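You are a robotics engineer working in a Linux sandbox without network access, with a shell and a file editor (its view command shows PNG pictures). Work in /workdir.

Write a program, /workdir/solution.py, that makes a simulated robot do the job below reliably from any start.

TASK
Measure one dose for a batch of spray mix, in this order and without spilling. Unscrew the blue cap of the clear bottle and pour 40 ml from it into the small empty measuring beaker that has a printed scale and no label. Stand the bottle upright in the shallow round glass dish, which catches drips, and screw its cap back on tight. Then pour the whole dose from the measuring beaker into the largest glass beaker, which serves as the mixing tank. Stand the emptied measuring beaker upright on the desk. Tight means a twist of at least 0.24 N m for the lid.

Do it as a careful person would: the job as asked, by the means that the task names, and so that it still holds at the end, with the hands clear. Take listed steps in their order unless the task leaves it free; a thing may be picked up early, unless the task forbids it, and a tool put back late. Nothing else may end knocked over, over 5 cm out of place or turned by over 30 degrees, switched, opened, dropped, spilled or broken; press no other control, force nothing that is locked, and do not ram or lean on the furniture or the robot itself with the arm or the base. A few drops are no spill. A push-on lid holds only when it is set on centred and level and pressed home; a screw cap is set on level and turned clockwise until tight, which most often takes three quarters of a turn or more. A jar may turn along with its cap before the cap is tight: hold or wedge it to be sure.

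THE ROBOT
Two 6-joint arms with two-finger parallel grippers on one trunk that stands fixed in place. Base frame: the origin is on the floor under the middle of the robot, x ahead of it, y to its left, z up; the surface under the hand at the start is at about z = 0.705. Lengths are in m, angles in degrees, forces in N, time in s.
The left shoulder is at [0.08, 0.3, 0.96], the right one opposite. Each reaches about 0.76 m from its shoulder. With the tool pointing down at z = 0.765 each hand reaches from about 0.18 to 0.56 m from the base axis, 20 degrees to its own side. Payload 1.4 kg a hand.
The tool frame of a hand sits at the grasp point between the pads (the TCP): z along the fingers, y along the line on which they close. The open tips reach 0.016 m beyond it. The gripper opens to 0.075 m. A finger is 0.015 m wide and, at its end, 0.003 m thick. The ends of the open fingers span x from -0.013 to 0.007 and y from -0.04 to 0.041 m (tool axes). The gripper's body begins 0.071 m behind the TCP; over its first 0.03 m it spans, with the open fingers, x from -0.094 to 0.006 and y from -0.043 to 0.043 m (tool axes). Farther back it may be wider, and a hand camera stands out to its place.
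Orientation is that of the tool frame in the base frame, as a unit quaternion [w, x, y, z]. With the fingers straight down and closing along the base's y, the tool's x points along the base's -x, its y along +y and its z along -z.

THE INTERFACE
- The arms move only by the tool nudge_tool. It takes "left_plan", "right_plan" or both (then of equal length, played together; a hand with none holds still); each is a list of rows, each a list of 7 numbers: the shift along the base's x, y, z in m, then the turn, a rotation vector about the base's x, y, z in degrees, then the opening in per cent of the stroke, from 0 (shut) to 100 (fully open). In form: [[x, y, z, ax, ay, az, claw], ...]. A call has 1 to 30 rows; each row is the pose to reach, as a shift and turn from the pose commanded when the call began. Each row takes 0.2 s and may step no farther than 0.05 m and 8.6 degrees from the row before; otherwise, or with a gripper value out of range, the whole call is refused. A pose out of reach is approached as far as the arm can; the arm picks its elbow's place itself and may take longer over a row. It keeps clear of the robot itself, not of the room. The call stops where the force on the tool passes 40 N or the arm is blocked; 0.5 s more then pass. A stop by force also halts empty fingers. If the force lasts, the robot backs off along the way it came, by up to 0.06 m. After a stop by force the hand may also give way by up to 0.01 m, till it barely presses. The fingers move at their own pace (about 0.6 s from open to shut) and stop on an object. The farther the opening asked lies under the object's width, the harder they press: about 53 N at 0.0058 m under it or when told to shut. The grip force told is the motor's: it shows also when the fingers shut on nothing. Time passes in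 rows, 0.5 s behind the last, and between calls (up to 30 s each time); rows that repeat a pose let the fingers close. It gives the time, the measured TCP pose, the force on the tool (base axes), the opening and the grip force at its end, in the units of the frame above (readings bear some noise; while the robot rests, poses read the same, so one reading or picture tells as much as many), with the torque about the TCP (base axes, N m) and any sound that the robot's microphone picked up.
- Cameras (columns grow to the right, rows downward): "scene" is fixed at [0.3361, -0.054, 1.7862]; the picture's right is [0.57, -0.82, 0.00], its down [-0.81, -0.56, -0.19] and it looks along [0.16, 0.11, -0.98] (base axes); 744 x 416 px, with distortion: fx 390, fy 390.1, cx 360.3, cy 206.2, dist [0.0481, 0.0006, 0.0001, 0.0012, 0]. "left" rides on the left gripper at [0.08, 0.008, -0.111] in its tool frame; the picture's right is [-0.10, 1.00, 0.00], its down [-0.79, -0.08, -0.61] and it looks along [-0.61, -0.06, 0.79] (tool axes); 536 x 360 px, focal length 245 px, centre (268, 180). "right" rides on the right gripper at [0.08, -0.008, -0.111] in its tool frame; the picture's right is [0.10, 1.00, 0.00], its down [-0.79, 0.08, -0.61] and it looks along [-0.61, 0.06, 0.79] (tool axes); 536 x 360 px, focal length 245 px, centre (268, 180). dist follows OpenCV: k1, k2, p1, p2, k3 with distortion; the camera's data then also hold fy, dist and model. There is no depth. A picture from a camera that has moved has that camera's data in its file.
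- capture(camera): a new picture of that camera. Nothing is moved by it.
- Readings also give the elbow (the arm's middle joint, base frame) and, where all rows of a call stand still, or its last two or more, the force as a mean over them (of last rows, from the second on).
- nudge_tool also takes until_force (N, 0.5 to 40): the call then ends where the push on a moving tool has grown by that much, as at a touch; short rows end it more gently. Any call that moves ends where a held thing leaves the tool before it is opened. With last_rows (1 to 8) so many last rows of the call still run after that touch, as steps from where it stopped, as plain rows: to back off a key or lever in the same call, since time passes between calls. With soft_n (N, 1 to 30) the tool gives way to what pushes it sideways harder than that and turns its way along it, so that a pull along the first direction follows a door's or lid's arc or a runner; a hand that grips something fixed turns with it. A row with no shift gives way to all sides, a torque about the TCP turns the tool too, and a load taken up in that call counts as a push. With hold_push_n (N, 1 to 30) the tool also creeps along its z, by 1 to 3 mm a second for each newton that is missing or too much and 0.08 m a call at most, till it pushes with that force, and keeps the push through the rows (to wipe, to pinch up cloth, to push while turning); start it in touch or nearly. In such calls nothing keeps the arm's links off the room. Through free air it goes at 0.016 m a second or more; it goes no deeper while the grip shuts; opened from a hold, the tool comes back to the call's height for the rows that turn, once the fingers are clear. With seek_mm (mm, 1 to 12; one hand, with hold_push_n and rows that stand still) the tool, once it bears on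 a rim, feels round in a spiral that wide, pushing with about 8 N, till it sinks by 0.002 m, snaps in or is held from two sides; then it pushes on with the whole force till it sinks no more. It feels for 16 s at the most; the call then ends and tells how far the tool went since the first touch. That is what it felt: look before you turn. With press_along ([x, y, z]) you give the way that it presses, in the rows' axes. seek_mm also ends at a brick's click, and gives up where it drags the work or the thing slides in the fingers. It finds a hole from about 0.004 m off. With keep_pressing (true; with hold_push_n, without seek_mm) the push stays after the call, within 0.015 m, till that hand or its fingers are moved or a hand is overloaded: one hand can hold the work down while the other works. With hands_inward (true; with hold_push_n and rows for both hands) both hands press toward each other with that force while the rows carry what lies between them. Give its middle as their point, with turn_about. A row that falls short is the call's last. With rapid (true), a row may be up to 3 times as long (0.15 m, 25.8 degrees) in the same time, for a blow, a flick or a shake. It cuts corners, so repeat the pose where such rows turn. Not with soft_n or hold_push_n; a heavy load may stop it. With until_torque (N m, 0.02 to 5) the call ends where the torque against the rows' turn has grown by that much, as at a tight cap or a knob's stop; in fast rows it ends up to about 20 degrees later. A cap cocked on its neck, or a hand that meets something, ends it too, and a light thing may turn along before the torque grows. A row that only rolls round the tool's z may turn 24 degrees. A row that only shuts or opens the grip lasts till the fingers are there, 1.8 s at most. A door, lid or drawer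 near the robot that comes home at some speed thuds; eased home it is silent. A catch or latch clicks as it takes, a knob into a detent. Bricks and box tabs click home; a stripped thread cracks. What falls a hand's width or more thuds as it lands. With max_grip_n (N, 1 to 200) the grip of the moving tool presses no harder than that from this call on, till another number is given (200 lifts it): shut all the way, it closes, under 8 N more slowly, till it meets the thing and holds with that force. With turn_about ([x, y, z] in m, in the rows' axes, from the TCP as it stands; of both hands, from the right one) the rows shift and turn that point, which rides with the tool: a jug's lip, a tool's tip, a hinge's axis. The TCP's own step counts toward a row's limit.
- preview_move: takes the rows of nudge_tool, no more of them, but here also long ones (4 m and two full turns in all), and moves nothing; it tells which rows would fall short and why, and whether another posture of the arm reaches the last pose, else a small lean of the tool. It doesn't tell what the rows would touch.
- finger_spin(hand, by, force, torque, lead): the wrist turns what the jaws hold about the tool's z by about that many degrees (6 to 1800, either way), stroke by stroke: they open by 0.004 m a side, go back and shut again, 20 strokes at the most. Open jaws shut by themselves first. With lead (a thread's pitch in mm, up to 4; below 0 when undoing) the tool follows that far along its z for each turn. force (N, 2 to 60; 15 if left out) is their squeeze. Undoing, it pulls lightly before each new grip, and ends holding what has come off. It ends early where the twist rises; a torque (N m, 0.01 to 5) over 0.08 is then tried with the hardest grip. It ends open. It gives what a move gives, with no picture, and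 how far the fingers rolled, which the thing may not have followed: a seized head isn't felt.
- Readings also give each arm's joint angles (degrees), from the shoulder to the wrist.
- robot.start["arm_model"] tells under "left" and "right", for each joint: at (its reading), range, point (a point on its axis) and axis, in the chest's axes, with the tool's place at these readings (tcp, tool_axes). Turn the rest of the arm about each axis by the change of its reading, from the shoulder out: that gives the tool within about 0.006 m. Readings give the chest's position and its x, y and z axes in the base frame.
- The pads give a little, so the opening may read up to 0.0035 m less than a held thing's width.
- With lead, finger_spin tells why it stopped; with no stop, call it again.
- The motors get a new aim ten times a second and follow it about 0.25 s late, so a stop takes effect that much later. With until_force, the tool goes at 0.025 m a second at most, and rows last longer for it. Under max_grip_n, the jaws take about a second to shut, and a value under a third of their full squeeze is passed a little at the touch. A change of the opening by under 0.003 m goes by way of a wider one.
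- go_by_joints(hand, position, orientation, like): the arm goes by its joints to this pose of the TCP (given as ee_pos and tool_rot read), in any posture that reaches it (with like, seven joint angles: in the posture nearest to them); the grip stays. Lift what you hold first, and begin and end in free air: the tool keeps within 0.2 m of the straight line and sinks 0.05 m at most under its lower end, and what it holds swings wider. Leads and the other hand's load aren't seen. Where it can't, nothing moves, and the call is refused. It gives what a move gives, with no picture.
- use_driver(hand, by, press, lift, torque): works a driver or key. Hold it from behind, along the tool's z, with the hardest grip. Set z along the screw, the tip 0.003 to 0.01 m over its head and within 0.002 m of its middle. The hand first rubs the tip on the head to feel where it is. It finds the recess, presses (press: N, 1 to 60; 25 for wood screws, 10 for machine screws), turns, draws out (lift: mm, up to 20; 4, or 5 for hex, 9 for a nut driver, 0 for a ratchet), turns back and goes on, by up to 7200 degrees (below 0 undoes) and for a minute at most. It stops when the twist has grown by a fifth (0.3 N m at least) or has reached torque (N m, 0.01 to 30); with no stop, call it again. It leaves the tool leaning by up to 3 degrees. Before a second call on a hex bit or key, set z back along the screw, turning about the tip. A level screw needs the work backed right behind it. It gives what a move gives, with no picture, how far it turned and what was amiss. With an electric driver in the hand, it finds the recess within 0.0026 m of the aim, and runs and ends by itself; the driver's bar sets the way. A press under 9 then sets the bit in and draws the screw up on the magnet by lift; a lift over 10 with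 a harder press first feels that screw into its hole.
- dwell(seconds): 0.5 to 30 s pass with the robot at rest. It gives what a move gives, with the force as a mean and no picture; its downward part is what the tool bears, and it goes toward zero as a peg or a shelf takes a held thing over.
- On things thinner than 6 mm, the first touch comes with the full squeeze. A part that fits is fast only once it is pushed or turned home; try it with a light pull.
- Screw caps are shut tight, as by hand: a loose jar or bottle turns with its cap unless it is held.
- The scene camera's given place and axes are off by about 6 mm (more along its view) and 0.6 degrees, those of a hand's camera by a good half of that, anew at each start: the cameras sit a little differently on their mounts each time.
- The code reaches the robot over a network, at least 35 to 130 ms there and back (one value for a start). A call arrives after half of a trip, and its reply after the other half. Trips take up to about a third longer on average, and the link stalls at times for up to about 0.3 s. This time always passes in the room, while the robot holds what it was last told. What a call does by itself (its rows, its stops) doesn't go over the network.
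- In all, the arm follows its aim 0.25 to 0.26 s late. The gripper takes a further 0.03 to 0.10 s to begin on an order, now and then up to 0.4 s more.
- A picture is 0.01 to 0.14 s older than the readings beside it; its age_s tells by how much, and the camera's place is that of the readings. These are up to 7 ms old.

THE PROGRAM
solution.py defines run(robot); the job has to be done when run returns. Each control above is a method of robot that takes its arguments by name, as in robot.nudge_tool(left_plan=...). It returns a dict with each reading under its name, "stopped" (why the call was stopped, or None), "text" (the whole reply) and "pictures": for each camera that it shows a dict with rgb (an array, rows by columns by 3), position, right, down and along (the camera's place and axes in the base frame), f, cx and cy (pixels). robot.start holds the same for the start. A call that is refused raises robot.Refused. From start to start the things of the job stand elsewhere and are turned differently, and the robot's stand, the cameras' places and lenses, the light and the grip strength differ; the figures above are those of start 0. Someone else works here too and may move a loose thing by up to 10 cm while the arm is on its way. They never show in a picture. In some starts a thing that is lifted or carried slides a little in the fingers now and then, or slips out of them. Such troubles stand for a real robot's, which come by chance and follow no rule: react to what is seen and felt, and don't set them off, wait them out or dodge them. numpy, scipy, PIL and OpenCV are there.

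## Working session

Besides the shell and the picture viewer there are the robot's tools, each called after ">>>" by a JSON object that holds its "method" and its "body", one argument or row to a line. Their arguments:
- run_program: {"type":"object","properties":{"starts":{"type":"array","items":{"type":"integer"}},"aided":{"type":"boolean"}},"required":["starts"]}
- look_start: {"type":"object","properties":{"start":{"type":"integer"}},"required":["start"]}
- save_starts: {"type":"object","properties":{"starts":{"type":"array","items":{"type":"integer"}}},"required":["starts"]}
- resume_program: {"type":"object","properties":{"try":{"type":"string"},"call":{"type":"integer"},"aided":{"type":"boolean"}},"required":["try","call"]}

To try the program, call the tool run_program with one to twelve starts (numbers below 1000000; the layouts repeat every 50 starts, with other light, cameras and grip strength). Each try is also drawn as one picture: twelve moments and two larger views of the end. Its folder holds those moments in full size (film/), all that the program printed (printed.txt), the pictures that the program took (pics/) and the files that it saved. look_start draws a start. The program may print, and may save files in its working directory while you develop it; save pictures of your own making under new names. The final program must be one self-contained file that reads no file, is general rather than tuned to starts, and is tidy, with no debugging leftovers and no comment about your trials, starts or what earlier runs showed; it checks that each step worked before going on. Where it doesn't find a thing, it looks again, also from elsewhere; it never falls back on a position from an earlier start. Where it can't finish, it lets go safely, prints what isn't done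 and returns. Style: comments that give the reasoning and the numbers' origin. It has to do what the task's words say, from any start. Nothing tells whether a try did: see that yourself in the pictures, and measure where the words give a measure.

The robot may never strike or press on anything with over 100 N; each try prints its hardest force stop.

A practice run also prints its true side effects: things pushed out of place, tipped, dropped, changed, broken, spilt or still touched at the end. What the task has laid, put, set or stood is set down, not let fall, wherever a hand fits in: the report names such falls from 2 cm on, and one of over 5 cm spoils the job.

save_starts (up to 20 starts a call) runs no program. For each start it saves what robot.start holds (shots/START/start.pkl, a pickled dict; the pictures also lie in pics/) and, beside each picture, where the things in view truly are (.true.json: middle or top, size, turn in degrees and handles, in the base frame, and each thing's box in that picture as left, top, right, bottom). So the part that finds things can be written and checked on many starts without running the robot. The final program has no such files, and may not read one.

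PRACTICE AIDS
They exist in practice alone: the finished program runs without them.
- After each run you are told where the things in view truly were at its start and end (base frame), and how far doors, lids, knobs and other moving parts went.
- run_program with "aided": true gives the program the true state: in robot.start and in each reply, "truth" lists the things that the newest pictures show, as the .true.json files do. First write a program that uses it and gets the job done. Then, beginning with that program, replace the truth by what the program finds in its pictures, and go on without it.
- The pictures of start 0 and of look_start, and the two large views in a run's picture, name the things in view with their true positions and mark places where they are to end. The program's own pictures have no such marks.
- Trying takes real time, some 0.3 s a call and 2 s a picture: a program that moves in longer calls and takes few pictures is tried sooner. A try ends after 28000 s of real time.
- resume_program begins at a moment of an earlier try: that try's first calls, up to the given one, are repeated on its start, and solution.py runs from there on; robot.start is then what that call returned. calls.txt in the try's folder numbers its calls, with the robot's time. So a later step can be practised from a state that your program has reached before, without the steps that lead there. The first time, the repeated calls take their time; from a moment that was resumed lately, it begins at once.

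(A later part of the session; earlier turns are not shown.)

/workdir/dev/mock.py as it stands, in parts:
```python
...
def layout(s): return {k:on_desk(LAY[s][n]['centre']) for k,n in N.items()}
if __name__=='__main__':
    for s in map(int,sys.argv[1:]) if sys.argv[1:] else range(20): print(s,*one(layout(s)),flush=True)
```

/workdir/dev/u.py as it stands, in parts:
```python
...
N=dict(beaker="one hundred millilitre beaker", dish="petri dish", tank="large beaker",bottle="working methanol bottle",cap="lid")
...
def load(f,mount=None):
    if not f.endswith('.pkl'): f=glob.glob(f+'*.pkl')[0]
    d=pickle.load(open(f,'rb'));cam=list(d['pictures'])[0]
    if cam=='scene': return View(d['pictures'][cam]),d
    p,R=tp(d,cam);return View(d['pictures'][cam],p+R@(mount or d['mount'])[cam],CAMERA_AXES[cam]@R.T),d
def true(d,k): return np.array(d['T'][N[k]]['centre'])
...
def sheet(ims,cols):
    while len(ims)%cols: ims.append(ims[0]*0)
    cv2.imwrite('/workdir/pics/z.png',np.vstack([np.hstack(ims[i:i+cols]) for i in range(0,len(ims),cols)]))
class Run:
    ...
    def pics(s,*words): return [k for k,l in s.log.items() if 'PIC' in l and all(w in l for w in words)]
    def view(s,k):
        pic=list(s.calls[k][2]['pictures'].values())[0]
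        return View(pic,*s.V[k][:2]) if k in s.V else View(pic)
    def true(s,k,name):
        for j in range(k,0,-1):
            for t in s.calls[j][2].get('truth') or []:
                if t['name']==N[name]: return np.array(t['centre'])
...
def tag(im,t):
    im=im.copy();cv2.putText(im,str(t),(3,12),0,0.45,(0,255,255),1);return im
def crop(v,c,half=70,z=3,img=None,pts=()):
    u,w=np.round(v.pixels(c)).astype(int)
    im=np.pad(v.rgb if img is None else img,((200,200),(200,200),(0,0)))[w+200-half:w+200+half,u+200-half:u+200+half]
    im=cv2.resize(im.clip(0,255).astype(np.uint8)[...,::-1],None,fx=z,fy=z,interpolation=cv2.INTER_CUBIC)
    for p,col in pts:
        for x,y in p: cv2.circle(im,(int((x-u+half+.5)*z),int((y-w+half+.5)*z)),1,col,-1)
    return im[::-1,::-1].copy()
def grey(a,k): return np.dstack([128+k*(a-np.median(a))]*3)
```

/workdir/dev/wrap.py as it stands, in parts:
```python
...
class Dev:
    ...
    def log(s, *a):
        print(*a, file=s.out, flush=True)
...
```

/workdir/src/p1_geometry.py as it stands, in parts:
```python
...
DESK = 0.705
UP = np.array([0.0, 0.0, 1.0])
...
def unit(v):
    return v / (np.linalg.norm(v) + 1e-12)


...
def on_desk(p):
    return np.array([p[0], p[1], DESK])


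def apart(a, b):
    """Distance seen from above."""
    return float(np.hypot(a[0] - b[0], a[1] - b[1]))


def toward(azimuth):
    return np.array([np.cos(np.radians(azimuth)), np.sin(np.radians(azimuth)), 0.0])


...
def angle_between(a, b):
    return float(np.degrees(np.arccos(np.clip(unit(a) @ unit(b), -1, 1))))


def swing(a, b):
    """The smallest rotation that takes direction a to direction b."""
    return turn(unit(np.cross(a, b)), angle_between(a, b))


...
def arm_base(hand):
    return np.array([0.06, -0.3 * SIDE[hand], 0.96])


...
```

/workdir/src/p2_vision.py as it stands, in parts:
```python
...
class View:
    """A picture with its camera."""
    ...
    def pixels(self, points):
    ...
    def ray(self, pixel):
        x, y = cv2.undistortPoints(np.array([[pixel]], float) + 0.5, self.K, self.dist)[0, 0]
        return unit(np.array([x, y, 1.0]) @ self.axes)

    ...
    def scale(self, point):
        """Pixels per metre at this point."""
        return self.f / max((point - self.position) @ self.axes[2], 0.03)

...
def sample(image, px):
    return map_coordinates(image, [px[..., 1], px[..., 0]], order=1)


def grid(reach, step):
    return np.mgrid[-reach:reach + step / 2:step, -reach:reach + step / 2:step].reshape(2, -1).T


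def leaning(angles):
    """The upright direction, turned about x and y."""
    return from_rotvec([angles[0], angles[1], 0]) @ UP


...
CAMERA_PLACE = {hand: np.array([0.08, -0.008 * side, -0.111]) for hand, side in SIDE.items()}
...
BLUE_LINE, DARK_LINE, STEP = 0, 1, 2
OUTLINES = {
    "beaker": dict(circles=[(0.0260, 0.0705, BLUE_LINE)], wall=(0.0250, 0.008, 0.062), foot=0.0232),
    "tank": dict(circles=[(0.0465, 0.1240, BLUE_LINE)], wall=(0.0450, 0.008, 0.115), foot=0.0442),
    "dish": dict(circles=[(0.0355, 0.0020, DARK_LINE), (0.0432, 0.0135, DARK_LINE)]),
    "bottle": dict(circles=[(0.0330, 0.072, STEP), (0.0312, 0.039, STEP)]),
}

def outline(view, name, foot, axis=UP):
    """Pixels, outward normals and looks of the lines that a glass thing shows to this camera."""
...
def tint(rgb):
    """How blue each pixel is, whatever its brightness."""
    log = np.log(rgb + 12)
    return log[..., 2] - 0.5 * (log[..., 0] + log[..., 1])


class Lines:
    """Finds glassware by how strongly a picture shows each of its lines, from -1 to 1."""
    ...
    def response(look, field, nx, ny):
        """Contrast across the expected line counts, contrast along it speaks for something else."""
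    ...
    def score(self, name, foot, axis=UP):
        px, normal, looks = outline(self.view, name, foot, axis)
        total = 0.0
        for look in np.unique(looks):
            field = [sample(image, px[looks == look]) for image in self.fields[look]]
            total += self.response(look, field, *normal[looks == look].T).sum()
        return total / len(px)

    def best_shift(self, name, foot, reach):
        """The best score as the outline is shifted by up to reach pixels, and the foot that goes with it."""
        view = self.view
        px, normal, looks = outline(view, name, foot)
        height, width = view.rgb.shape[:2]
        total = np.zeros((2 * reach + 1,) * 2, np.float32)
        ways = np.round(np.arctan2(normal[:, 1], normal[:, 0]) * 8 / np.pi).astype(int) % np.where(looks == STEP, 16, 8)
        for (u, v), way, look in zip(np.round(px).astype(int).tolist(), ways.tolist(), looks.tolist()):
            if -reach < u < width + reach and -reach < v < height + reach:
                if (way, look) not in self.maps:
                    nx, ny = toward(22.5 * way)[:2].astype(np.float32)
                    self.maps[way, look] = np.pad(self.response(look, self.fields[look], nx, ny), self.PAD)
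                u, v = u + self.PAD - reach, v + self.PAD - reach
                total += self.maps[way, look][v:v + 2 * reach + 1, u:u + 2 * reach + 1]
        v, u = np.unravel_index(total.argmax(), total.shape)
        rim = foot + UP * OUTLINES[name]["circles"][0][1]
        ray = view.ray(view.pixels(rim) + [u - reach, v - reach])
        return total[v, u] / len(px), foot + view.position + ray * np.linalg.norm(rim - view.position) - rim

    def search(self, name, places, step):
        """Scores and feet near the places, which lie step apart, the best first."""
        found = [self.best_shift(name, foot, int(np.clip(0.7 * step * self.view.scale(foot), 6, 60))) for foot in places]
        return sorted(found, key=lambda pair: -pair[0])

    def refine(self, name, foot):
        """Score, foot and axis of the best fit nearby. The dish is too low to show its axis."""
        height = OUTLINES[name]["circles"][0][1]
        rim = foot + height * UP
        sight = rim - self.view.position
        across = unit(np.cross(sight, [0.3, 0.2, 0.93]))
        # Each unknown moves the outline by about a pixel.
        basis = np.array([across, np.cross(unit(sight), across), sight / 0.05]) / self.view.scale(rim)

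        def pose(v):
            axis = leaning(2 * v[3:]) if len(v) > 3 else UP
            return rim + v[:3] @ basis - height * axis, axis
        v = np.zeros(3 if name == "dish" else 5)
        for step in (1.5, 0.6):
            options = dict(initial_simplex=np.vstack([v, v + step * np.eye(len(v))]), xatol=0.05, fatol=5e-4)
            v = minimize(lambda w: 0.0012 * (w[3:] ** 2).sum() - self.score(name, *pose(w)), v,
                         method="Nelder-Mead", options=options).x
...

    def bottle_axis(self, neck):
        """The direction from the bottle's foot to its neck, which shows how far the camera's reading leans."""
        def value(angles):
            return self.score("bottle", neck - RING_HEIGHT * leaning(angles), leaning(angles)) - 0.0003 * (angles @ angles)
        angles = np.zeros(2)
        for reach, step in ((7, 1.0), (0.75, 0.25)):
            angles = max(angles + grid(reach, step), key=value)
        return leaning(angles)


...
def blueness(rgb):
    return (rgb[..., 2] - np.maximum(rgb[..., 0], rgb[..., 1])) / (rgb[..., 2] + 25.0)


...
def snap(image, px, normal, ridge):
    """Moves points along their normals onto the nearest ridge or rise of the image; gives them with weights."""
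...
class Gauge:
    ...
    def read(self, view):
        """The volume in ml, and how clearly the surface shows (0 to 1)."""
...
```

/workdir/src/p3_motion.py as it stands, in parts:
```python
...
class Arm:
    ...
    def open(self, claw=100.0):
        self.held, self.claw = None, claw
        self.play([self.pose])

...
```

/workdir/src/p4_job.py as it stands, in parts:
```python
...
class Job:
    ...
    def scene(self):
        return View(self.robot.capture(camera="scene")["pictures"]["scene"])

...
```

View /workdir/pics/z.png

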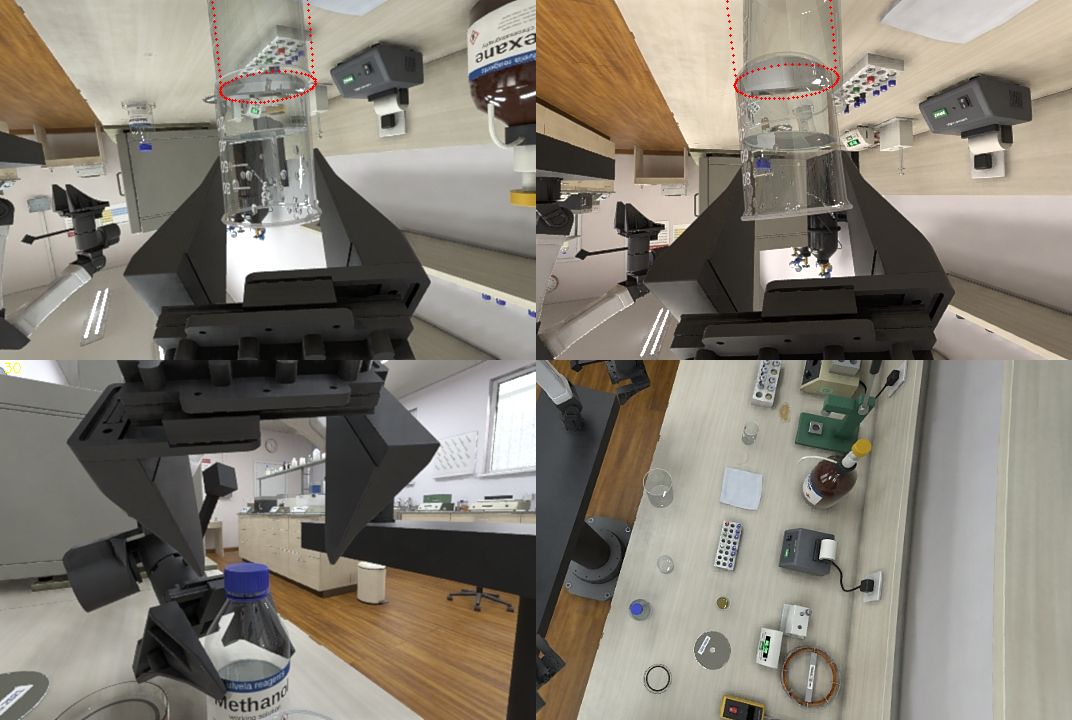

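```bash
cd /workdir; cat > dev/lg.sh <<'E'
#!/bin/bash
# lg.sh run from to [width]: compact log between first match of from and first later match of to
awk -v a="$2" -v b="$3" '$0~a{f=1} f&&$0~b&&n++>0{exit} f' /workdir/runs/$1/log.txt | grep -v " PIC \(left\|right\)$" | sed -E 's/^([0-9]+ t[0-9]+ )[a-z_]+>/\1/; s/ near\([^)]*\)//; s/ TXT:(.{0,70})[^|]*/ TXT:\1/' | awk '/^    /{sub(/^ +/,""); printf " {%s}",$0;next} {printf "\n%s",$0}' | cut -c1-${4:-230}; echo
E
chmod +x dev/lg.sh; dev/lg.sh 010_start7 "recap" "return_dish" | sed -E 's/ F\([^)]*\)//; s/\{fit_ring -> [^}]*\} \{off/{off/'
```

```text
130 t136 slide_dish R7 d(-15,55,4) r(-1,1,13) c0 ->(411,-264,775) M(-3,-2,-2) o65.2  |B(413,-266,775) t0 y-135 |D(411,-273,712) t0 y-17
131 t138 slide_dish R7 d(-17,54,-0) r(-0,0,13) c0 ->(394,-209,776) M(2,-5,-6) o65.2  |B(396,-212,776) t0 y-121 |D(395,-220,712) t0 y-6
132 t140 slide_dish R7 d(-16,52,0) r(-0,0,13) c0 ->(379,-157,777) M(7,-3,-7) o65.2  |B(381,-160,776) t1 y-109 |D(382,-168,712) t0 y6
133 t140 slide_dish R1 d(-0,-0,1) r(0,-0,0) c0 ->(379,-156,777) M(6,-6,-4) o65.2 
134 t141 relax R1 d(4,-2,6) r(-0,-1,-1) c0 ->(379,-156,777) M(-2,-7,2) o65.2 
135 t142 open R1 d(0,0,0) r(0,0,0) c100 ->(379,-157,777) M(0,-9,1) o75.1 
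136 t144 shut_on R1 d(0,0,0) r(0,0,0) c0 ->(379,-156,777) M(3,1,-2) o65.0  {fit_ring -> (380.7,-160.5,827.2)}
138 t146 seat_cap>travel L8 d(-119,-265,86) r(-15,-14,-29) c0 ->(381,-156,890) M(15,7,8) o32.3  |L(376,-151,884) t2 y-169
139 t147 seat_cap>settle L1 d(0,-5,1) r(-1,-1,-0) c0 ->(381,-160,891) M(13,7,6) o32.3  |L(378,-154,886) t2 y-169 {off_seat (2.9,-1.5,-43.1)}
141 t148 seat_cap L1 d(3,-1,-8) r(-0,0,-0) c0 ->(383,-162,882) M(5,3,1) o32.3  |L(379,-156,876) t2 y-169 {off_seat (1.6,-0.3,-33.9)}
143 t149 seat_cap L1 d(2,-0,-8) r(-0,-0,-0) c0 ->(387,-167,880) M(9,6,4) o32.3  |L(383,-162,875) t2 y-169 {off_seat (-2.2,5.8,-32.3)}
145 t150 seat_cap L1 d(-2,6,-8) r(1,1,-0) c0 ->(383,-163,871) M(5,3,-7) o32.3  |L(378,-158,866) t2 y-170 {off_seat (1.9,2.8,-23.5)}
147 t151 seat_cap L1 d(2,3,-8) r(0,-0,1) c0 ->(384,-161,864) M(8,10,6) o32.3  |L(379,-156,859) t2 y-169 {off_seat (1.6,-1.1,-16.9)}
149 t152 seat_cap L1 d(2,-1,-6) r(-0,-0,0) c0 ->(385,-161,857) M(4,6,0) o32.3  |L(380,-156,853) t2 y-169 {off_seat (0.2,-0.3,-10.3)}
151 t156 seat_cap L3 d(0,0,0) r(0,0,0) c0 ->(387,-166,846) M(14,7,-1) o32.3 hold_push_n=5 seek_mm=4 press_along=[0, 0, -1] STOP:stopped in row 3 (left hand): it sank and bears again, or is held from two sides; the comman
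153 t158 twist L8 d(0,0,0) r(-0,0,-60) c0 ->(384,-167,844) M(10,-5,11) o32.3 until_torque=0.45 |L(383,-160,840) t1 y130
154 t160 regrip_cap>open L1 d(0,0,0) r(0,0,0) c72 ->(383,-168,845) M(3,-3,-1) o54.1 
155 t162 regrip_cap L9 d(-1,1,1) r(2,-0,60) c72 ->(387,-161,838) M(7,7,-3) o54.1  {fit_ring -> (385.3,-168.2,828.3)}
157 t163 regrip_cap>grip_cap>settle L1 d(-2,-7,9) r(-1,-0,0) c72 ->(384,-166,842) M(-4,-6,-7) o54.1 
158 t164 regrip_cap>grip_cap>settle L1 d(1,-2,5) r(-0,-1,-0) c72 ->(385,-170,848) M(-10,-2,-1) o54.1 
159 t165 regrip_cap>grip_cap>shut_on L1 d(0,0,0) r(0,0,0) c0 ->(387,-170,850) M(3,4,0) o31.9 
160 t167 twist L8 d(0,0,0) r(-0,0,-60) c0 ->(381,-167,846) M(-4,3,7) o31.9 until_torque=0.45 |B(382,-158,778) t2 y-109 |D(380,-164,712) t0 y6 |L(383,-160,841) t2 y71
161 t168 regrip_cap>open L1 d(0,0,0) r(0,0,0) c72 ->(383,-171,853) M(2,-6,4) o53.9  |B(381,-159,776) t1 y-109
162 t171 regrip_cap L9 d(-1,5,-15) r(1,0,60) c72 ->(386,-165,837) M(6,2,-7) o53.9  {fit_ring -> (385.7,-169.6,828.8)}
164 t172 regrip_cap>grip_cap>settle L1 d(0,-4,10) r(-1,-0,0) c72 ->(384,-168,842) M(-9,-5,-7) o53.9 
165 t173 regrip_cap>grip_cap>settle L1 d(1,-2,4) r(-1,-0,-0) c72 ->(385,-169,847) M(8,4,-5) o53.9 
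166 t174 regrip_cap>grip_cap>shut_on L1 d(0,0,0) r(0,0,0) c0 ->(386,-169,847) M(-5,-4,-1) o32.1 
167 t176 twist L8 d(0,0,0) r(-0,0,-60) c0 ->(379,-164,838) M(9,-1,12) o32.1 until_torque=0.45 |B(382,-158,779) t2 y-109 |L(383,-160,842) t2 y12
168 t178 regrip_cap>open L1 d(0,0,0) r(0,0,0) c72 ->(384,-171,849) M(6,0,0) o54.2  |B(382,-159,776) t2 y-109 |L(383,-160,839) t2 y13
169 t180 regrip_cap L9 d(-1,4,-14) r(1,-0,60) c72 ->(386,-166,836) M(-7,-6,-5) o54.2  {fit_ring -> (384.3,-167.1,829.2)}
171 t181 regrip_cap>grip_cap>settle L1 d(-2,-1,10) r(-1,-0,-0) c72 ->(385,-168,846) M(2,4,-3) o54.2 
172 t182 regrip_cap>grip_cap>shut_on L1 d(0,0,0) r(0,0,0) c0 ->(385,-167,846) M(-4,2,-5) o32.3 
173 t186 twist L15 d(0,0,0) r(0,-0,-60) c0 ->(383,-167,846) M(1,12,11) o32.3 until_torque=0.45 |L(381,-159,839) t2 y-46
174 t187 regrip_cap>open L1 d(0,0,0) r(0,0,0) c72 ->(384,-170,851) M(10,-2,7) o54.4 
175 t189 regrip_cap L9 d(0,3,-11) r(1,-0,60) c72 ->(385,-164,836) M(13,7,-13) o54.4  {fit_ring -> (384.9,-169.7,828.4)}
177 t190 regrip_cap>grip_cap>settle L1 d(-0,-6,8) r(-1,-0,-0) c72 ->(384,-166,840) M(-4,-4,-2) o54.4 
178 t191 regrip_cap>grip_cap>settle L1 d(1,-4,5) r(-0,-0,-0) c72 ->(384,-172,848) M(13,0,-1) o54.4 
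179 t192 regrip_cap>grip_cap>shut_on L1 d(0,0,0) r(0,0,0) c0 ->(386,-171,847) M(-10,-2,2) o31.7 
180 t197 twist L15 d(0,0,0) r(-0,-0,-60) c0 ->(386,-171,848) M(-10,-4,5) o31.7 until_torque=0.45 STOP:stopped in row 10 (left hand): the torque grew by the amount asked; the commanded pose is now the measured one TXT:sto
181 t198 regrip_cap>open L1 d(0,0,0) r(0,0,0) c72 ->(385,-170,845) M(5,9,-2) o53.5  |B(382,-158,776) t2 y-109 |L(384,-158,838) t2 y-80
182 t200 regrip_cap L6 d(-1,1,-3) r(0,-1,34) c72 ->(385,-167,836) M(6,6,-6) o53.5  {fit_ring -> (385.3,-164.7,830.0)}
184 t201 regrip_cap>grip_cap>settle L1 d(1,2,10) r(-1,-0,1) c72 ->(385,-166,847) M(5,7,-6) o53.5 
185 t202 regrip_cap>grip_cap>settle L1 d(-0,2,-1) r(-0,0,0) c72 ->(384,-164,846) M(5,5,-5) o53.5 
186 t203 regrip_cap>grip_cap>shut_on L1 d(0,0,0) r(0,0,0) c0 ->(385,-164,845) M(-6,-8,-6) o32.0 
187 t204 twist L15 d(0,0,0) r(-0,0,-60) c0 ->(387,-162,845) M(-7,4,6) o32.0 until_torque=0.45 STOP:stopped in row 3 (left hand): the torque grew by the amount asked; the commanded pose is now the measured one TXT:stopped
188 t205 open L1 d(0,0,0) r(0,0,0) c100 ->(388,-162,845) M(0,0,5) o74.7 
189 t207 shift L5 d(-20,35,50) r(0,0,0) c100 ->(368,-131,891) M(-4,-7,6) o74.7 
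190 t211 travel L17 d(-178,531,39) r(11,49,90) c100 ->(193,404,933) M(-3,-7,4) o74.7 
```

```bash
cd /workdir/dev; grep -ih "crack\|click\|thud\|sound\|leant" ../runs/010_start*/log.txt | cut -c1-250 | head -5; sed -n '/^29 /,/^32 /p' ../runs/010_start0/log.txt | cut -c1-200; cat > v6.py <<'E'
from u import *
r=Run('010_start0');v=r.view(32);ims=[crop(v,np.array([.436,-.12,.83]),70,3)]
ims.append(crop(v,np.array([.436,-.12,.83]),70,3,img=np.dstack([255.*(blueness(v.rgb)>.25)]*3)))
r=Run('010_start18');v=r.view(4);t=r.true(4,'dish')-.007*UP;L=Lines(v)
print(L.best_shift('dish',t,10),t)
ims.append(crop(v,t,35,6,pts=[(outline(v,'dish',L.best_shift('dish',t,10)[1])[0],(0,0,255))]))
sheet(ims,3)
E
python v6.py
```

```text
29 t32 uncap>reach_for_cap>settle L1 d(-1,2,-6) r(-0,1,-0) c100 ->(442,-76,869) F(3,-1,1) M(8,3,6) o75.1 
30 t32 uncap>reach_for_cap PIC left
    fit_cap near(428.8,-107.9,828.4) -> (436.0,-127.3,838.8)
31 t34 uncap>reach_for_cap>settle L4 d(-6,-52,-26) r(-0,-0,-0) c100 ->(437,-128,842) F(-12,9,-0) M(-6,-7,2) o75.1 
32 t34 uncap>reach_for_cap PIC left
(np.float32(0.18878715), array([ 0.5, -0.4,  0.7])) [ 0.5 -0.4  0.7]
```

View /workdir/pics/z.png

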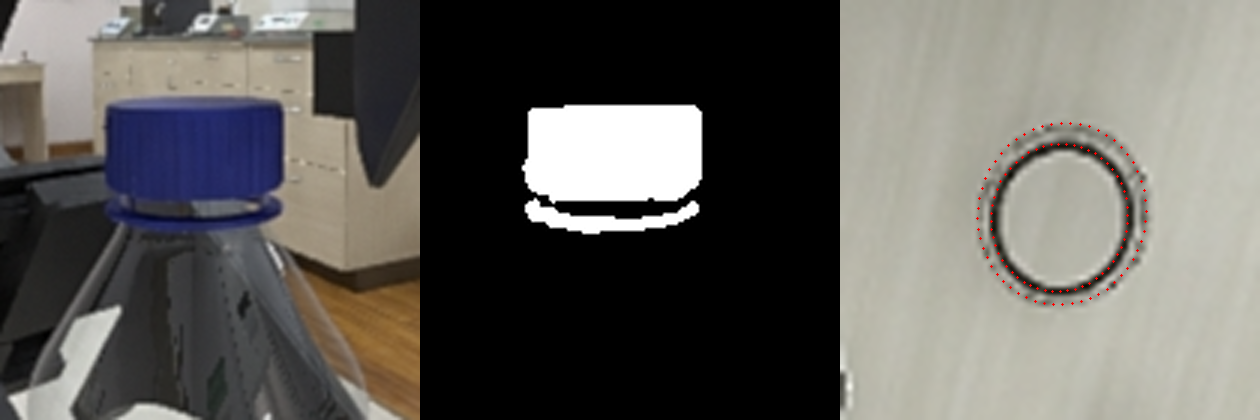

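```bash
cd /workdir/dev; ls ../shots/3 ../shots/3/pics ../runs/009_start52 | tr '\n' ' '; cat > v7.py <<'E'
from u import *
import json
S=[]
for s in range(20):
    d=pickle.load(open('/workdir/shots/%d/start.pkl'%s,'rb'));T={t['name']:t for t in json.load(open(glob.glob('/workdir/shots/%d/pics/*scene.true.json'%s)[0]))} if 0 else pickle.load(open('lay.pk','rb'))[s]
    S.append(('s%d'%s,View(d['pictures']['scene']),{k:on_desk(T[n]['centre']) for k,n in N.items()}))
for f in sorted(glob.glob('/workdir/runs/009_*/p*scene*aside*.pkl')+glob.glob('/workdir/runs/009_*/p*aside*.pkl')):
    v,d=load(f,CAMERA_PLACE)
    if 'scene' in d['pictures'] and not any(n==f[-20:] for n,_,_ in S): S.append((f.split('/')[3],v,{k:on_desk(pickle.load(open('lay.pk','rb'))[int(f.split('/')[3][9:])%50][n]['centre']) for k,n in N.items()}))
for n in (0,7,12,18):
    r=Run('010_start%d'%n);S.append((r.name,r.view(4),{k:on_desk(r.true(4,k)) for k in N}))
S=list({n:(n,v,T) for n,v,T in S}.values())
pickle.dump([(n,dict(rgb=v.rgb.astype(np.uint8),position=v.position,right=v.axes[0],down=v.axes[1],along=v.axes[2],f=v.f,fy=v.K[1,1],cx=v.K[0,2],cy=v.K[1,2],dist=v.dist),T) for n,v,T in S],open('scenes.pk','wb'))
sheet([tag(crop(v,T['dish'],28,2.2),n[-7:]) for n,v,T in S],10)
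E
python v7.py
```

```text
../runs/009_start52: calls.txt film film.png mount.pk p002_scene_aside.pkl p002_scene_aside.png p003_left_aside.pkl p003_left_aside.png p004_right_aside.pkl p004_right_aside.png p006_right_cap.pkl p006_right_cap.png p007_left_large.pkl p007_left_large.png p009_right_dish.pkl p009_right_dish.png p011_left_small.pkl p011_left_small.png p012_scene_end.pkl p012_scene_end.png pics printed.txt solution.py start.pkl  ../shots/3: pics start.pkl  ../shots/3/pics: 000_left.json 000_left.png 000_left.true.json 000_right.json 000_right.png 000_right.true.json 000_scene.json 000_scene.png 000_scene.true.json 
```

View /workdir/pics/z.png

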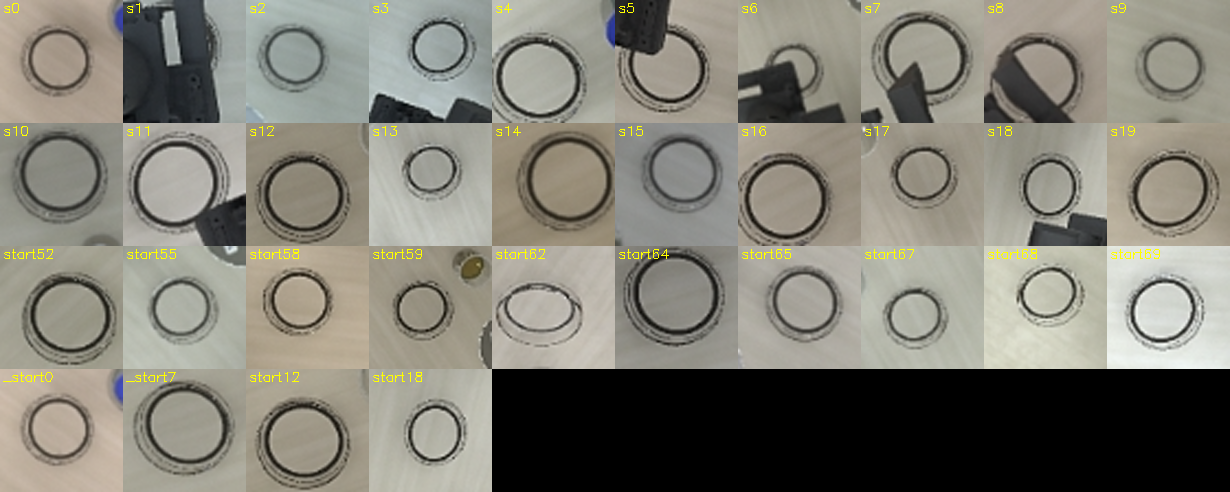

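```bash
cd /workdir/dev; cat > v8.py <<'E'
from u import *
np.set_printoptions(precision=2)
S=[(n,View(p),T) for n,p,T in pickle.load(open('scenes.pk','rb')) if n not in('s1','s6','s8')]
LL=[Lines(v) for n,v,T in S]
places=[np.array([0.46 + x, y, DESK]) for x, y in grid(0.6, 0.04) if abs(x) < 0.26 and apart([.46+x,y],arm_base('right'))<.68 and x>-.24]
for circles in ([(0.0355, 0.002, 1), (0.0432, 0.0135, 1)],[(0.0355,.002,1)],[(0.0362,.002,1)],[(0.037,.002,1)],[(0.0362,.002,1),(0.0432,.0135,1)]):
    OUTLINES['dish']['circles']=circles;tr=[];fa=[];rf=[];ff=[]
    for (n,v,T),L in zip(S,LL):
        F=L.search('dish',places,.04)
        t=[(s,f) for s,f in F if apart(f,T['dish'])<.03][0];x=[(s,f) for s,f in F if apart(f,T['dish'])>.03][0]
        tr.append(t[0]);fa.append(x[0]);rf.append(L.refine('dish',t[1])[0]);ff.append(L.refine('dish',x[1])[0])
    print(circles,'true',np.sort(tr)[:5],'false',np.sort(fa)[-3:],'refined',np.sort(rf)[:4],np.sort(ff)[-3:],'min margin %.2f %.2f'%(min(np.array(tr)-fa),min(np.array(rf)-ff)))
E
python v8.py
```

```text
[(0.0355, 0.002, 1), (0.0432, 0.0135, 1)] true [0.19 0.2  0.3  0.32 0.33] false [0.18 0.19 0.19] refined [0.26 0.27 0.31 0.33] [0.2  0.21 0.22] min margin 0.02 0.08
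[(0.0355, 0.002, 1)] true [0.5  0.54 0.55 0.58 0.6 ] false [0.28 0.3  0.32] refined [0.59 0.59 0.63 0.63] [0.32 0.33 0.33] min margin 0.27 0.32
[(0.0362, 0.002, 1)] true [0.41 0.49 0.5  0.51 0.51] false [0.29 0.3  0.31] refined [0.59 0.59 0.63 0.63] [0.33 0.34 0.34] min margin 0.19 0.30
[(0.037, 0.002, 1)] true [0.2  0.26 0.27 0.3  0.32] false [0.29 0.29 0.32] refined [0.59 0.6  0.63 0.63] [0.33 0.33 0.34] min margin -0.01 0.30
[(0.0362, 0.002, 1), (0.0432, 0.0135, 1)] true [0.16 0.16 0.27 0.28 0.3 ] false [0.19 0.19 0.2 ] refined [0.29 0.3  0.34 0.36] [0.2  0.21 0.23] min margin -0.03 0.10
```

```bash
cd /workdir/dev; ./lg.sh 010_start0 pour_dose stand_in 400 | grep -o "^[0-9]* \|read \[[^]]*\]\|B([^)]*) t[0-9]*" | tr '\n' ' ' | sed 's/B([^)]*)//g'; cat > v9.py <<'E'
from u import *
ims=[];im2=[];im3=[]
for n,ks in (('010_start7',(104,114)),('010_start12',(115,122)),('010_start0',None)):
    r=Run(n)
    if ks is None: ks=r.pics('meter');ks=[ks[-3],ks[-1]]
    for k in ks:
        v=r.view(k);c=r.true(k,'beaker')+(.02*UP if '12' in n else 0);lg=np.log(v.rgb+12)
        ims.append(tag(crop(v,c,58,1.8),k));im2.append(crop(v,c,58,1.8,img=grey(cv2.GaussianBlur(lg[...,1]-lg[...,0],(0,0),.7),1200)))
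        im3.append(crop(v,c,58,1.8,img=grey(cv2.GaussianBlur(tint(v.rgb),(0,0),.7),1000)))
sheet(ims+im2+im3,6)
E
python v9.py
```

```text
80  82   t4 83   t3 84   t4 86   t31 87   t58 89   t59 91   t71 93   t73 95   t74 read [0.   0.03] 97   t76 read [0.   0.03] 99   t78 read [0.   0.03] 101   t79 read [0.   0.03] 103   t81 read [0.   0.04] 105  read [0.   0.06] 107   t84 read [0.   0.07] 109   t85 read [0.   0.07] 111   t87 read [0.  0.1] 113   t88 read [0.   0.19] 115   t90 read [23.12  0.25] 117   t91 read [36.44  0.24] 119  read [35.19  0.23] 121  read [26.16  0.55] 123   t91 read [38.67  0.44] 125   t91 read [39.77  0.53] 127  read [40.67  0.64] 129  read [41.46  0.59] 131   t84 read [37.82  0.66] 133   t89 134   t92 read [42.67  0.63] 136   t84 read [39.1  0.7] 138   t3 139   t2 
```

View /workdir/pics/z.png

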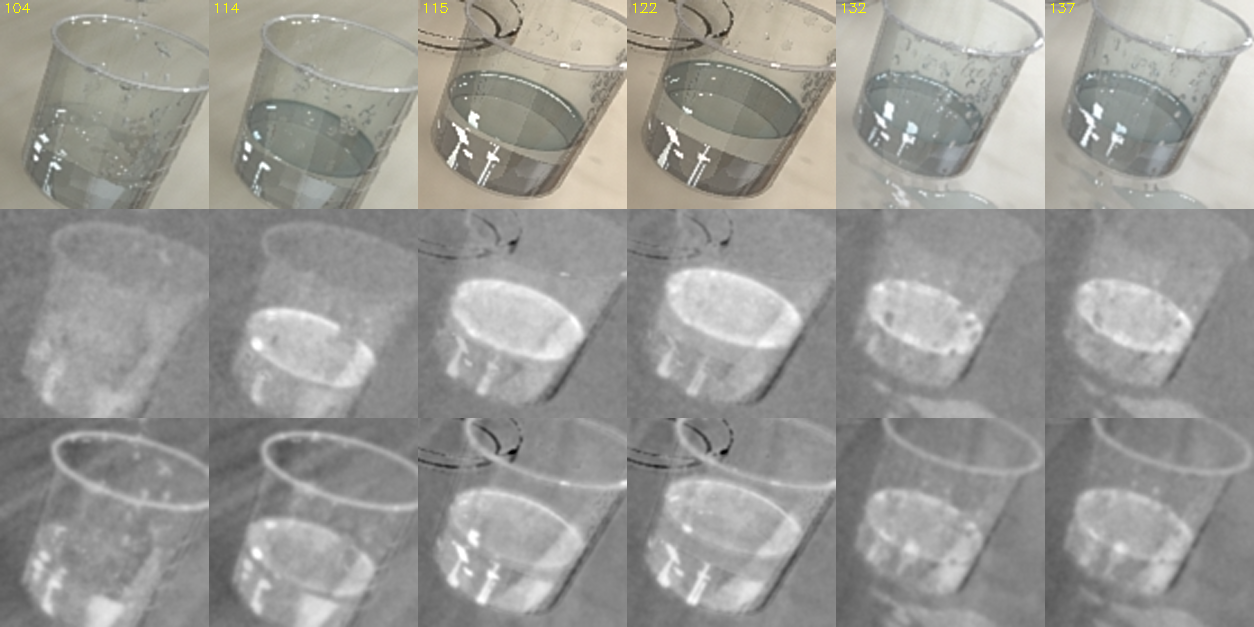

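```bash
cd /workdir; python - <<'E'
s=open('src/p2_vision.py').read()
a=s.index('    def best_shift(');b=s.index('    def bottle_axis(')
s=s[:a]+'''    def best_shift(self, name, foot, reach):
        """The best score as the outline is shifted by up to reach pixels, and the foot and axis that go with it."""
        view = self.view
        px, normal, looks = outline(view, name, foot)
        height, width = view.rgb.shape[:2]
        total = np.zeros((2 * reach + 1,) * 2, np.float32)
        ways = np.round(np.arctan2(normal[:, 1], normal[:, 0]) * 8 / np.pi).astype(int) % np.where(looks == STEP, 16, 8)
        for (u, v), way, look in zip(np.round(px).astype(int).tolist(), ways.tolist(), looks.tolist()):
            if -reach < u < width + reach and -reach < v < height + reach:
                if (way, look) not in self.maps:
                    nx, ny = toward(22.5 * way)[:2].astype(np.float32)
                    self.maps[way, look] = np.pad(self.response(look, self.fields[look], nx, ny), self.PAD)
                u, v = u + self.PAD - reach, v + self.PAD - reach
                total += self.maps[way, look][v:v + 2 * reach + 1, u:u + 2 * reach + 1]
        v, u = np.unravel_index(total.argmax(), total.shape)
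        # A shift in the picture is a turn about the camera, which leans the thing as well.
        rim = foot + UP * OUTLINES[name]["circles"][0][1]
        about = swing(rim - view.position, view.ray(view.pixels(rim) + [u - reach, v - reach]))
        return total[v, u] / len(px), view.position + about @ (foot - view.position), about @ UP

    def search(self, name, places, reach):
        """Scores, feet and axes within reach pixels of the places, the best first."""
        return sorted((self.best_shift(name, foot, reach) for foot in places), key=lambda fit: -fit[0])

    def refine(self, name, foot, axis):
        """Score, foot and axis of the best fit nearby. The dish is too low to show its axis."""
        height = OUTLINES[name]["circles"][0][1]
        rim, lean = foot + height * axis, np.degrees([-axis[1], axis[0]])
        sight = rim - self.view.position
        across = unit(np.cross(sight, [0.3, 0.2, 0.93]))
        # Each unknown moves the outline by about a pixel.
        basis = np.array([across, np.cross(unit(sight), across), sight / 0.05]) / self.view.scale(rim)

        def pose(v):
            axis = leaning(lean + 2 * v[3:] if len(v) > 3 else lean)
            return rim + v[:3] @ basis - height * axis, axis
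        v = np.zeros(3 if name == "dish" else 5)
        for step in (1.5, 0.6):
            options = dict(initial_simplex=np.vstack([v, v + step * np.eye(len(v))]), xatol=0.05, fatol=5e-4)
            v = minimize(lambda w: 0.0012 * (w[3:] ** 2).sum() - self.score(name, *pose(w)), v,
                         method="Nelder-Mead", options=options).x
        return (self.score(name, *pose(v)), *pose(v))

    def find(self, name, near, radius):
        """The best fit within the radius, for a hand's camera: it may look 8 degrees (35 pixels) off its reading."""
        places = [near + [x, y, 0] for x, y in grid(radius + 0.015, 0.015) if np.hypot(x, y) < radius + 0.02]
        fits = []
        for _, foot, axis in self.search(name, places, 35):
            if len(fits) < 5 and all(np.linalg.norm(foot - other) > 0.003 or angle_between(axis, lean) > 3 for other, lean in fits):
                fits.append((foot, axis))
        return max((self.refine(name, *fit) for fit in fits), key=lambda fit: fit[0])

'''+s[b:]
s=s.replace('''    "dish": dict(circles=[(0.0355, 0.0020, DARK_LINE), (0.0432, 0.0135, DARK_LINE)]),
''','''    "dish": dict(circles=[(0.0355, 0.0020, DARK_LINE), (0.0432, 0.0135, DARK_LINE)]),
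    "dish from above": dict(circles=[(0.0355, 0.0020, DARK_LINE)]),
''')
open('src/p2_vision.py','w').write(s)
E
cd dev; cat > g1.py <<'E'
from u import *
class G2:
    RIM_RADIUS,RIM_HEIGHT=0.026,0.0705
    def __init__(s,view,foot,axis,rs=.0235):
        s.view=view;s.rs=rs
        s.pose=np.r_[foot+s.RIM_HEIGHT*axis,np.degrees([-axis[1],axis[0]])]
        bl=cv2.GaussianBlur(tint(view.rgb),(0,0),.7)
        for _ in range(3): s.rim_edge=snap(bl,*s.circle(s.pose),ridge=True);s.pose=s.fit(s.pose)
        lg=np.log(view.rgb+12);red=cv2.GaussianBlur(lg[...,0]-lg[...,1],(0,0),.7)
        depths=np.arange(.015,.068,.0004)
        px,normal=(np.array(p) for p in zip(*(s.circle(s.pose,d) for d in depths)))
        rise=sample(red,px+1.8*normal)-sample(red,px-1.5*normal)
        sc=np.tanh(rise/.03).mean(1);s.d0=depths[sc.argmax()];s.sc=sc.max();s.rise=np.median(rise[sc.argmax()]);s.p0=s.pose
        p=np.r_[s.pose,s.d0,rs]
        for _ in range(3): s.edge=snap(red,*s.circle(p,p[5]),ridge=False);p=s.fit(p,s.edge)
        s.p=p
    def circle(s,pose,depth=None):
        ax=leaning(pose[3:5])
        return s.view.circle(pose[:3],ax,s.RIM_RADIUS,72) if depth is None else s.view.circle(pose[:3]-depth*ax,ax,pose[6] if len(pose)>6 else s.rs,72)
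    def fit(s,start,edge=None):
        def miss(p):
            pairs=[(s.circle(p)[0],s.rim_edge)]+([(s.circle(p,p[5])[0],edge)] if edge is not None else [])
            return np.concatenate([((px-t)*n).sum(1)*w for px,(t,n,w) in pairs]+[(p[:3]-start[:3])/.005,.3*(p[3:5]-start[3:5]),(p[6:]-s.rs)*FIX])
        return least_squares(miss,start,loss='soft_l1',f_scale=.25,x_scale=[1e-3]*3+[1,1,1e-3,1e-3][:len(start)-3]).x
FIX=0
if __name__=='__main__':
  for n,ks in (('010_start7',(63,100,104,110,112,114)),('010_start12',(66,70,83,107,111,113,115,118,120,122)),('010_start0',(116,120,122,124,126,128,130,132,135,137))):
    r=Run(n)
    for k in ks:
        v=r.view(k);t=on_desk(r.true(k,'beaker'));t0=time.time();sc,f,ax=Lines(v).find('beaker',t+[.008,-.005,0],.03);g=G2(v,f,ax)
        up=swing(leaning(g.p[3:5]),UP);rim=v.position+up@(g.p[:3]-v.position)
        print(n[4:],k,'%.2f'%sc,(f-t)*1000,ax[:2]*57,'| calm %.2f %.3f d0 %.1f d %.2f rs %.2f'%(g.sc,g.rise,g.d0*1000,g.p[5]*1000,g.p[6]*1000),g.p[3:5],'derot',(rim-t-.0705*UP)*1000,'%.1fs'%(time.time()-t0))
E
python g1.py
```

```text
start7 63 0.62 [-3.5 11.2 -0.2] [-0.9 -1.6] | calm 0.19 0.005 d0 65.0 d 64.87 rs 24.13 [ 1.7 -0.9] derot [-6.3  7.4  4.9] 0.5s
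start7 100 0.61 [-3.3  9.3 -0.6] [-0.9 -1.1] | calm 0.21 0.005 d0 66.2 d 66.40 rs 23.22 [ 1.9 -1.3] derot [-6.9  6.6  5.3] 0.5s
start7 104 0.61 [-3.7 10.5 -0.1] [-0.8 -1.4] | calm 0.22 0.007 d0 66.2 d 66.13 rs 23.73 [ 1.8 -0.9] derot [-6.3  7.   5.3] 0.4s
start7 110 0.60 [-3.7 10.6 -0.1] [-0.8 -1.5] | calm 0.23 0.008 d0 66.2 d 65.59 rs 24.23 [ 1.7 -0.9] derot [-6.3  6.7  5. ] 0.5s
start7 112 0.60 [-3.9 10.5 -0.1] [-0.7 -1.3] | calm 0.21 0.005 d0 66.6 d 66.12 rs 24.00 [ 1.9 -1. ] derot [-6.6  6.7  5.5] 0.5s
start7 114 0.60 [-4.1  9.9 -0. ] [-0.6 -1.3] | calm 0.75 0.036 d0 43.0 d 42.97 rs 23.51 [ 1.6 -0.8] derot [-6.4  6.5  4.8] 0.4s
start12 66 0.35 [ 16.4 -27.3  20.9] [-3.9 -0.6] | calm 0.18 0.003 d0 26.2 d 27.22 rs 23.78 [-0.2 -5.4] derot [  4.8 -16.3  25.2] 0.6s
start12 70 0.58 [  9.2 -12.4  25.3] [-3.8  4.7] | calm 0.23 0.006 d0 24.6 d 24.63 rs 22.92 [-4.4 -3.8] derot [-0.7  0.8 10.8] 0.5s
start12 83 0.59 [  2.7 -10.8  19.4] [-2.7  4.6] | calm 0.19 0.005 d0 27.8 d 28.18 rs 23.91 [-4.2 -2.4] derot [-4.2  2.3  5.9] 0.5s
start12 107 0.60 [  3.2 -11.   19. ] [-2.9  4.5] | calm 0.17 0.004 d0 26.2 d 26.55 rs 23.39 [-4.2 -1.9] derot [-3.1  2.6  5.6] 0.6s
start12 111 0.60 [  3.4 -10.4  19.2] [-2.9  4.3] | calm 0.18 0.006 d0 27.0 d 26.45 rs 22.77 [-4.1 -2.2] derot [-3.5  2.2  6.3] 0.5s
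start12 113 0.59 [  3.3 -10.   19.4] [-2.7  4.4] | calm 0.18 0.004 d0 29.4 d 29.89 rs 24.09 [-4.1 -2. ] derot [-3.1  2.4  6.1] 0.6s
start12 115 0.60 [ 3.4 -9.8 19.3] [-2.8  4.3] | calm 0.73 0.038 d0 40.6 d 40.88 rs 23.29 [-4.6 -2.7] derot [-4.   2.7  4.2] 0.6s
start12 118 0.59 [  3.2 -10.1  19.2] [-2.6  4.4] | calm 0.76 0.037 d0 38.2 d 38.45 rs 24.80 [-4.5 -2.4] derot [-3.7  2.6  4.8] 0.5s
start12 120 0.60 [  3.3 -10.   19.3] [-2.7  4.4] | calm 0.63 0.031 d0 35.4 d 35.46 rs 24.74 [-4.1 -2.6] derot [-4.   2.5  6.1] 0.6s
start12 122 0.60 [  3.3 -10.1  19.2] [-2.7  4.4] | calm 0.78 0.041 d0 34.2 d 34.50 rs 23.22 [-4.6 -2.6] derot [-4.1  2.8  4.2] 0.5s
start0 116 0.58 [ 7.5 -6.4  6.4] [-3.2  1. ] | calm 0.17 0.006 d0 67.0 d 66.34 rs 23.70 [-0.3 -3.5] derot [-2.1 -2.7  5.8] 0.5s
start0 120 0.59 [ 7.6 -6.7  6.3] [-3.2  1.1] | calm 0.19 0.008 d0 66.2 d 66.30 rs 23.85 [-0.4 -3.4] derot [-2.1 -2.4  5.7] 0.6s
start0 122 0.58 [ 7.3 -6.4  6.5] [-3.  1.] | calm 0.74 0.037 d0 50.6 d 51.24 rs 23.56 [-0.5 -3.3] derot [-1.8 -2.3  5.3] 0.5s
start0 124 0.59 [ 7.9 -5.6  6.8] [-3.5  0.8] | calm 0.72 0.034 d0 49.0 d 49.15 rs 24.58 [-0.7 -3.3] derot [-1.9 -2.7  4.3] 0.6s
start0 126 0.58 [ 7.4 -5.7  6.6] [-3.1  0.8] | calm 0.75 0.036 d0 47.8 d 48.07 rs 24.37 [-0.6 -3.3] derot [-2.  -2.3  4.9] 0.5s
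start0 128 0.58 [ 7.8 -4.9  7. ] [-3.5  0.5] | calm 0.77 0.037 d0 47.0 d 47.26 rs 24.34 [-0.7 -3.2] derot [-1.7 -2.2  4.8] 0.6s
start0 130 0.58 [ 7.8 -4.9  7. ] [-3.4  0.7] | calm 0.75 0.035 d0 46.6 d 46.53 rs 24.50 [-0.5 -3.2] derot [-1.6 -2.1  5.5] 0.6s
start0 132 0.58 [ 7.6 -6.   6.5] [-3.3  0.8] | calm 0.74 0.035 d0 47.4 d 47.91 rs 23.44 [-0.6 -3.3] derot [-1.8 -2.4  5. ] 0.6s
start0 135 0.57 [ 7.9 -4.9  7. ] [-3.5  0.7] | calm 0.79 0.037 d0 46.2 d 46.25 rs 24.56 [-0.8 -3.1] derot [-1.5 -2.8  4. ] 0.6s
start0 137 0.54 [ 7.4 -6.3  6.3] [-3.1  0.7] | calm 0.78 0.037 d0 47.0 d 47.36 rs 23.49 [-0.7 -3.4] derot [-2.1 -2.4  4.6] 0.5s
```

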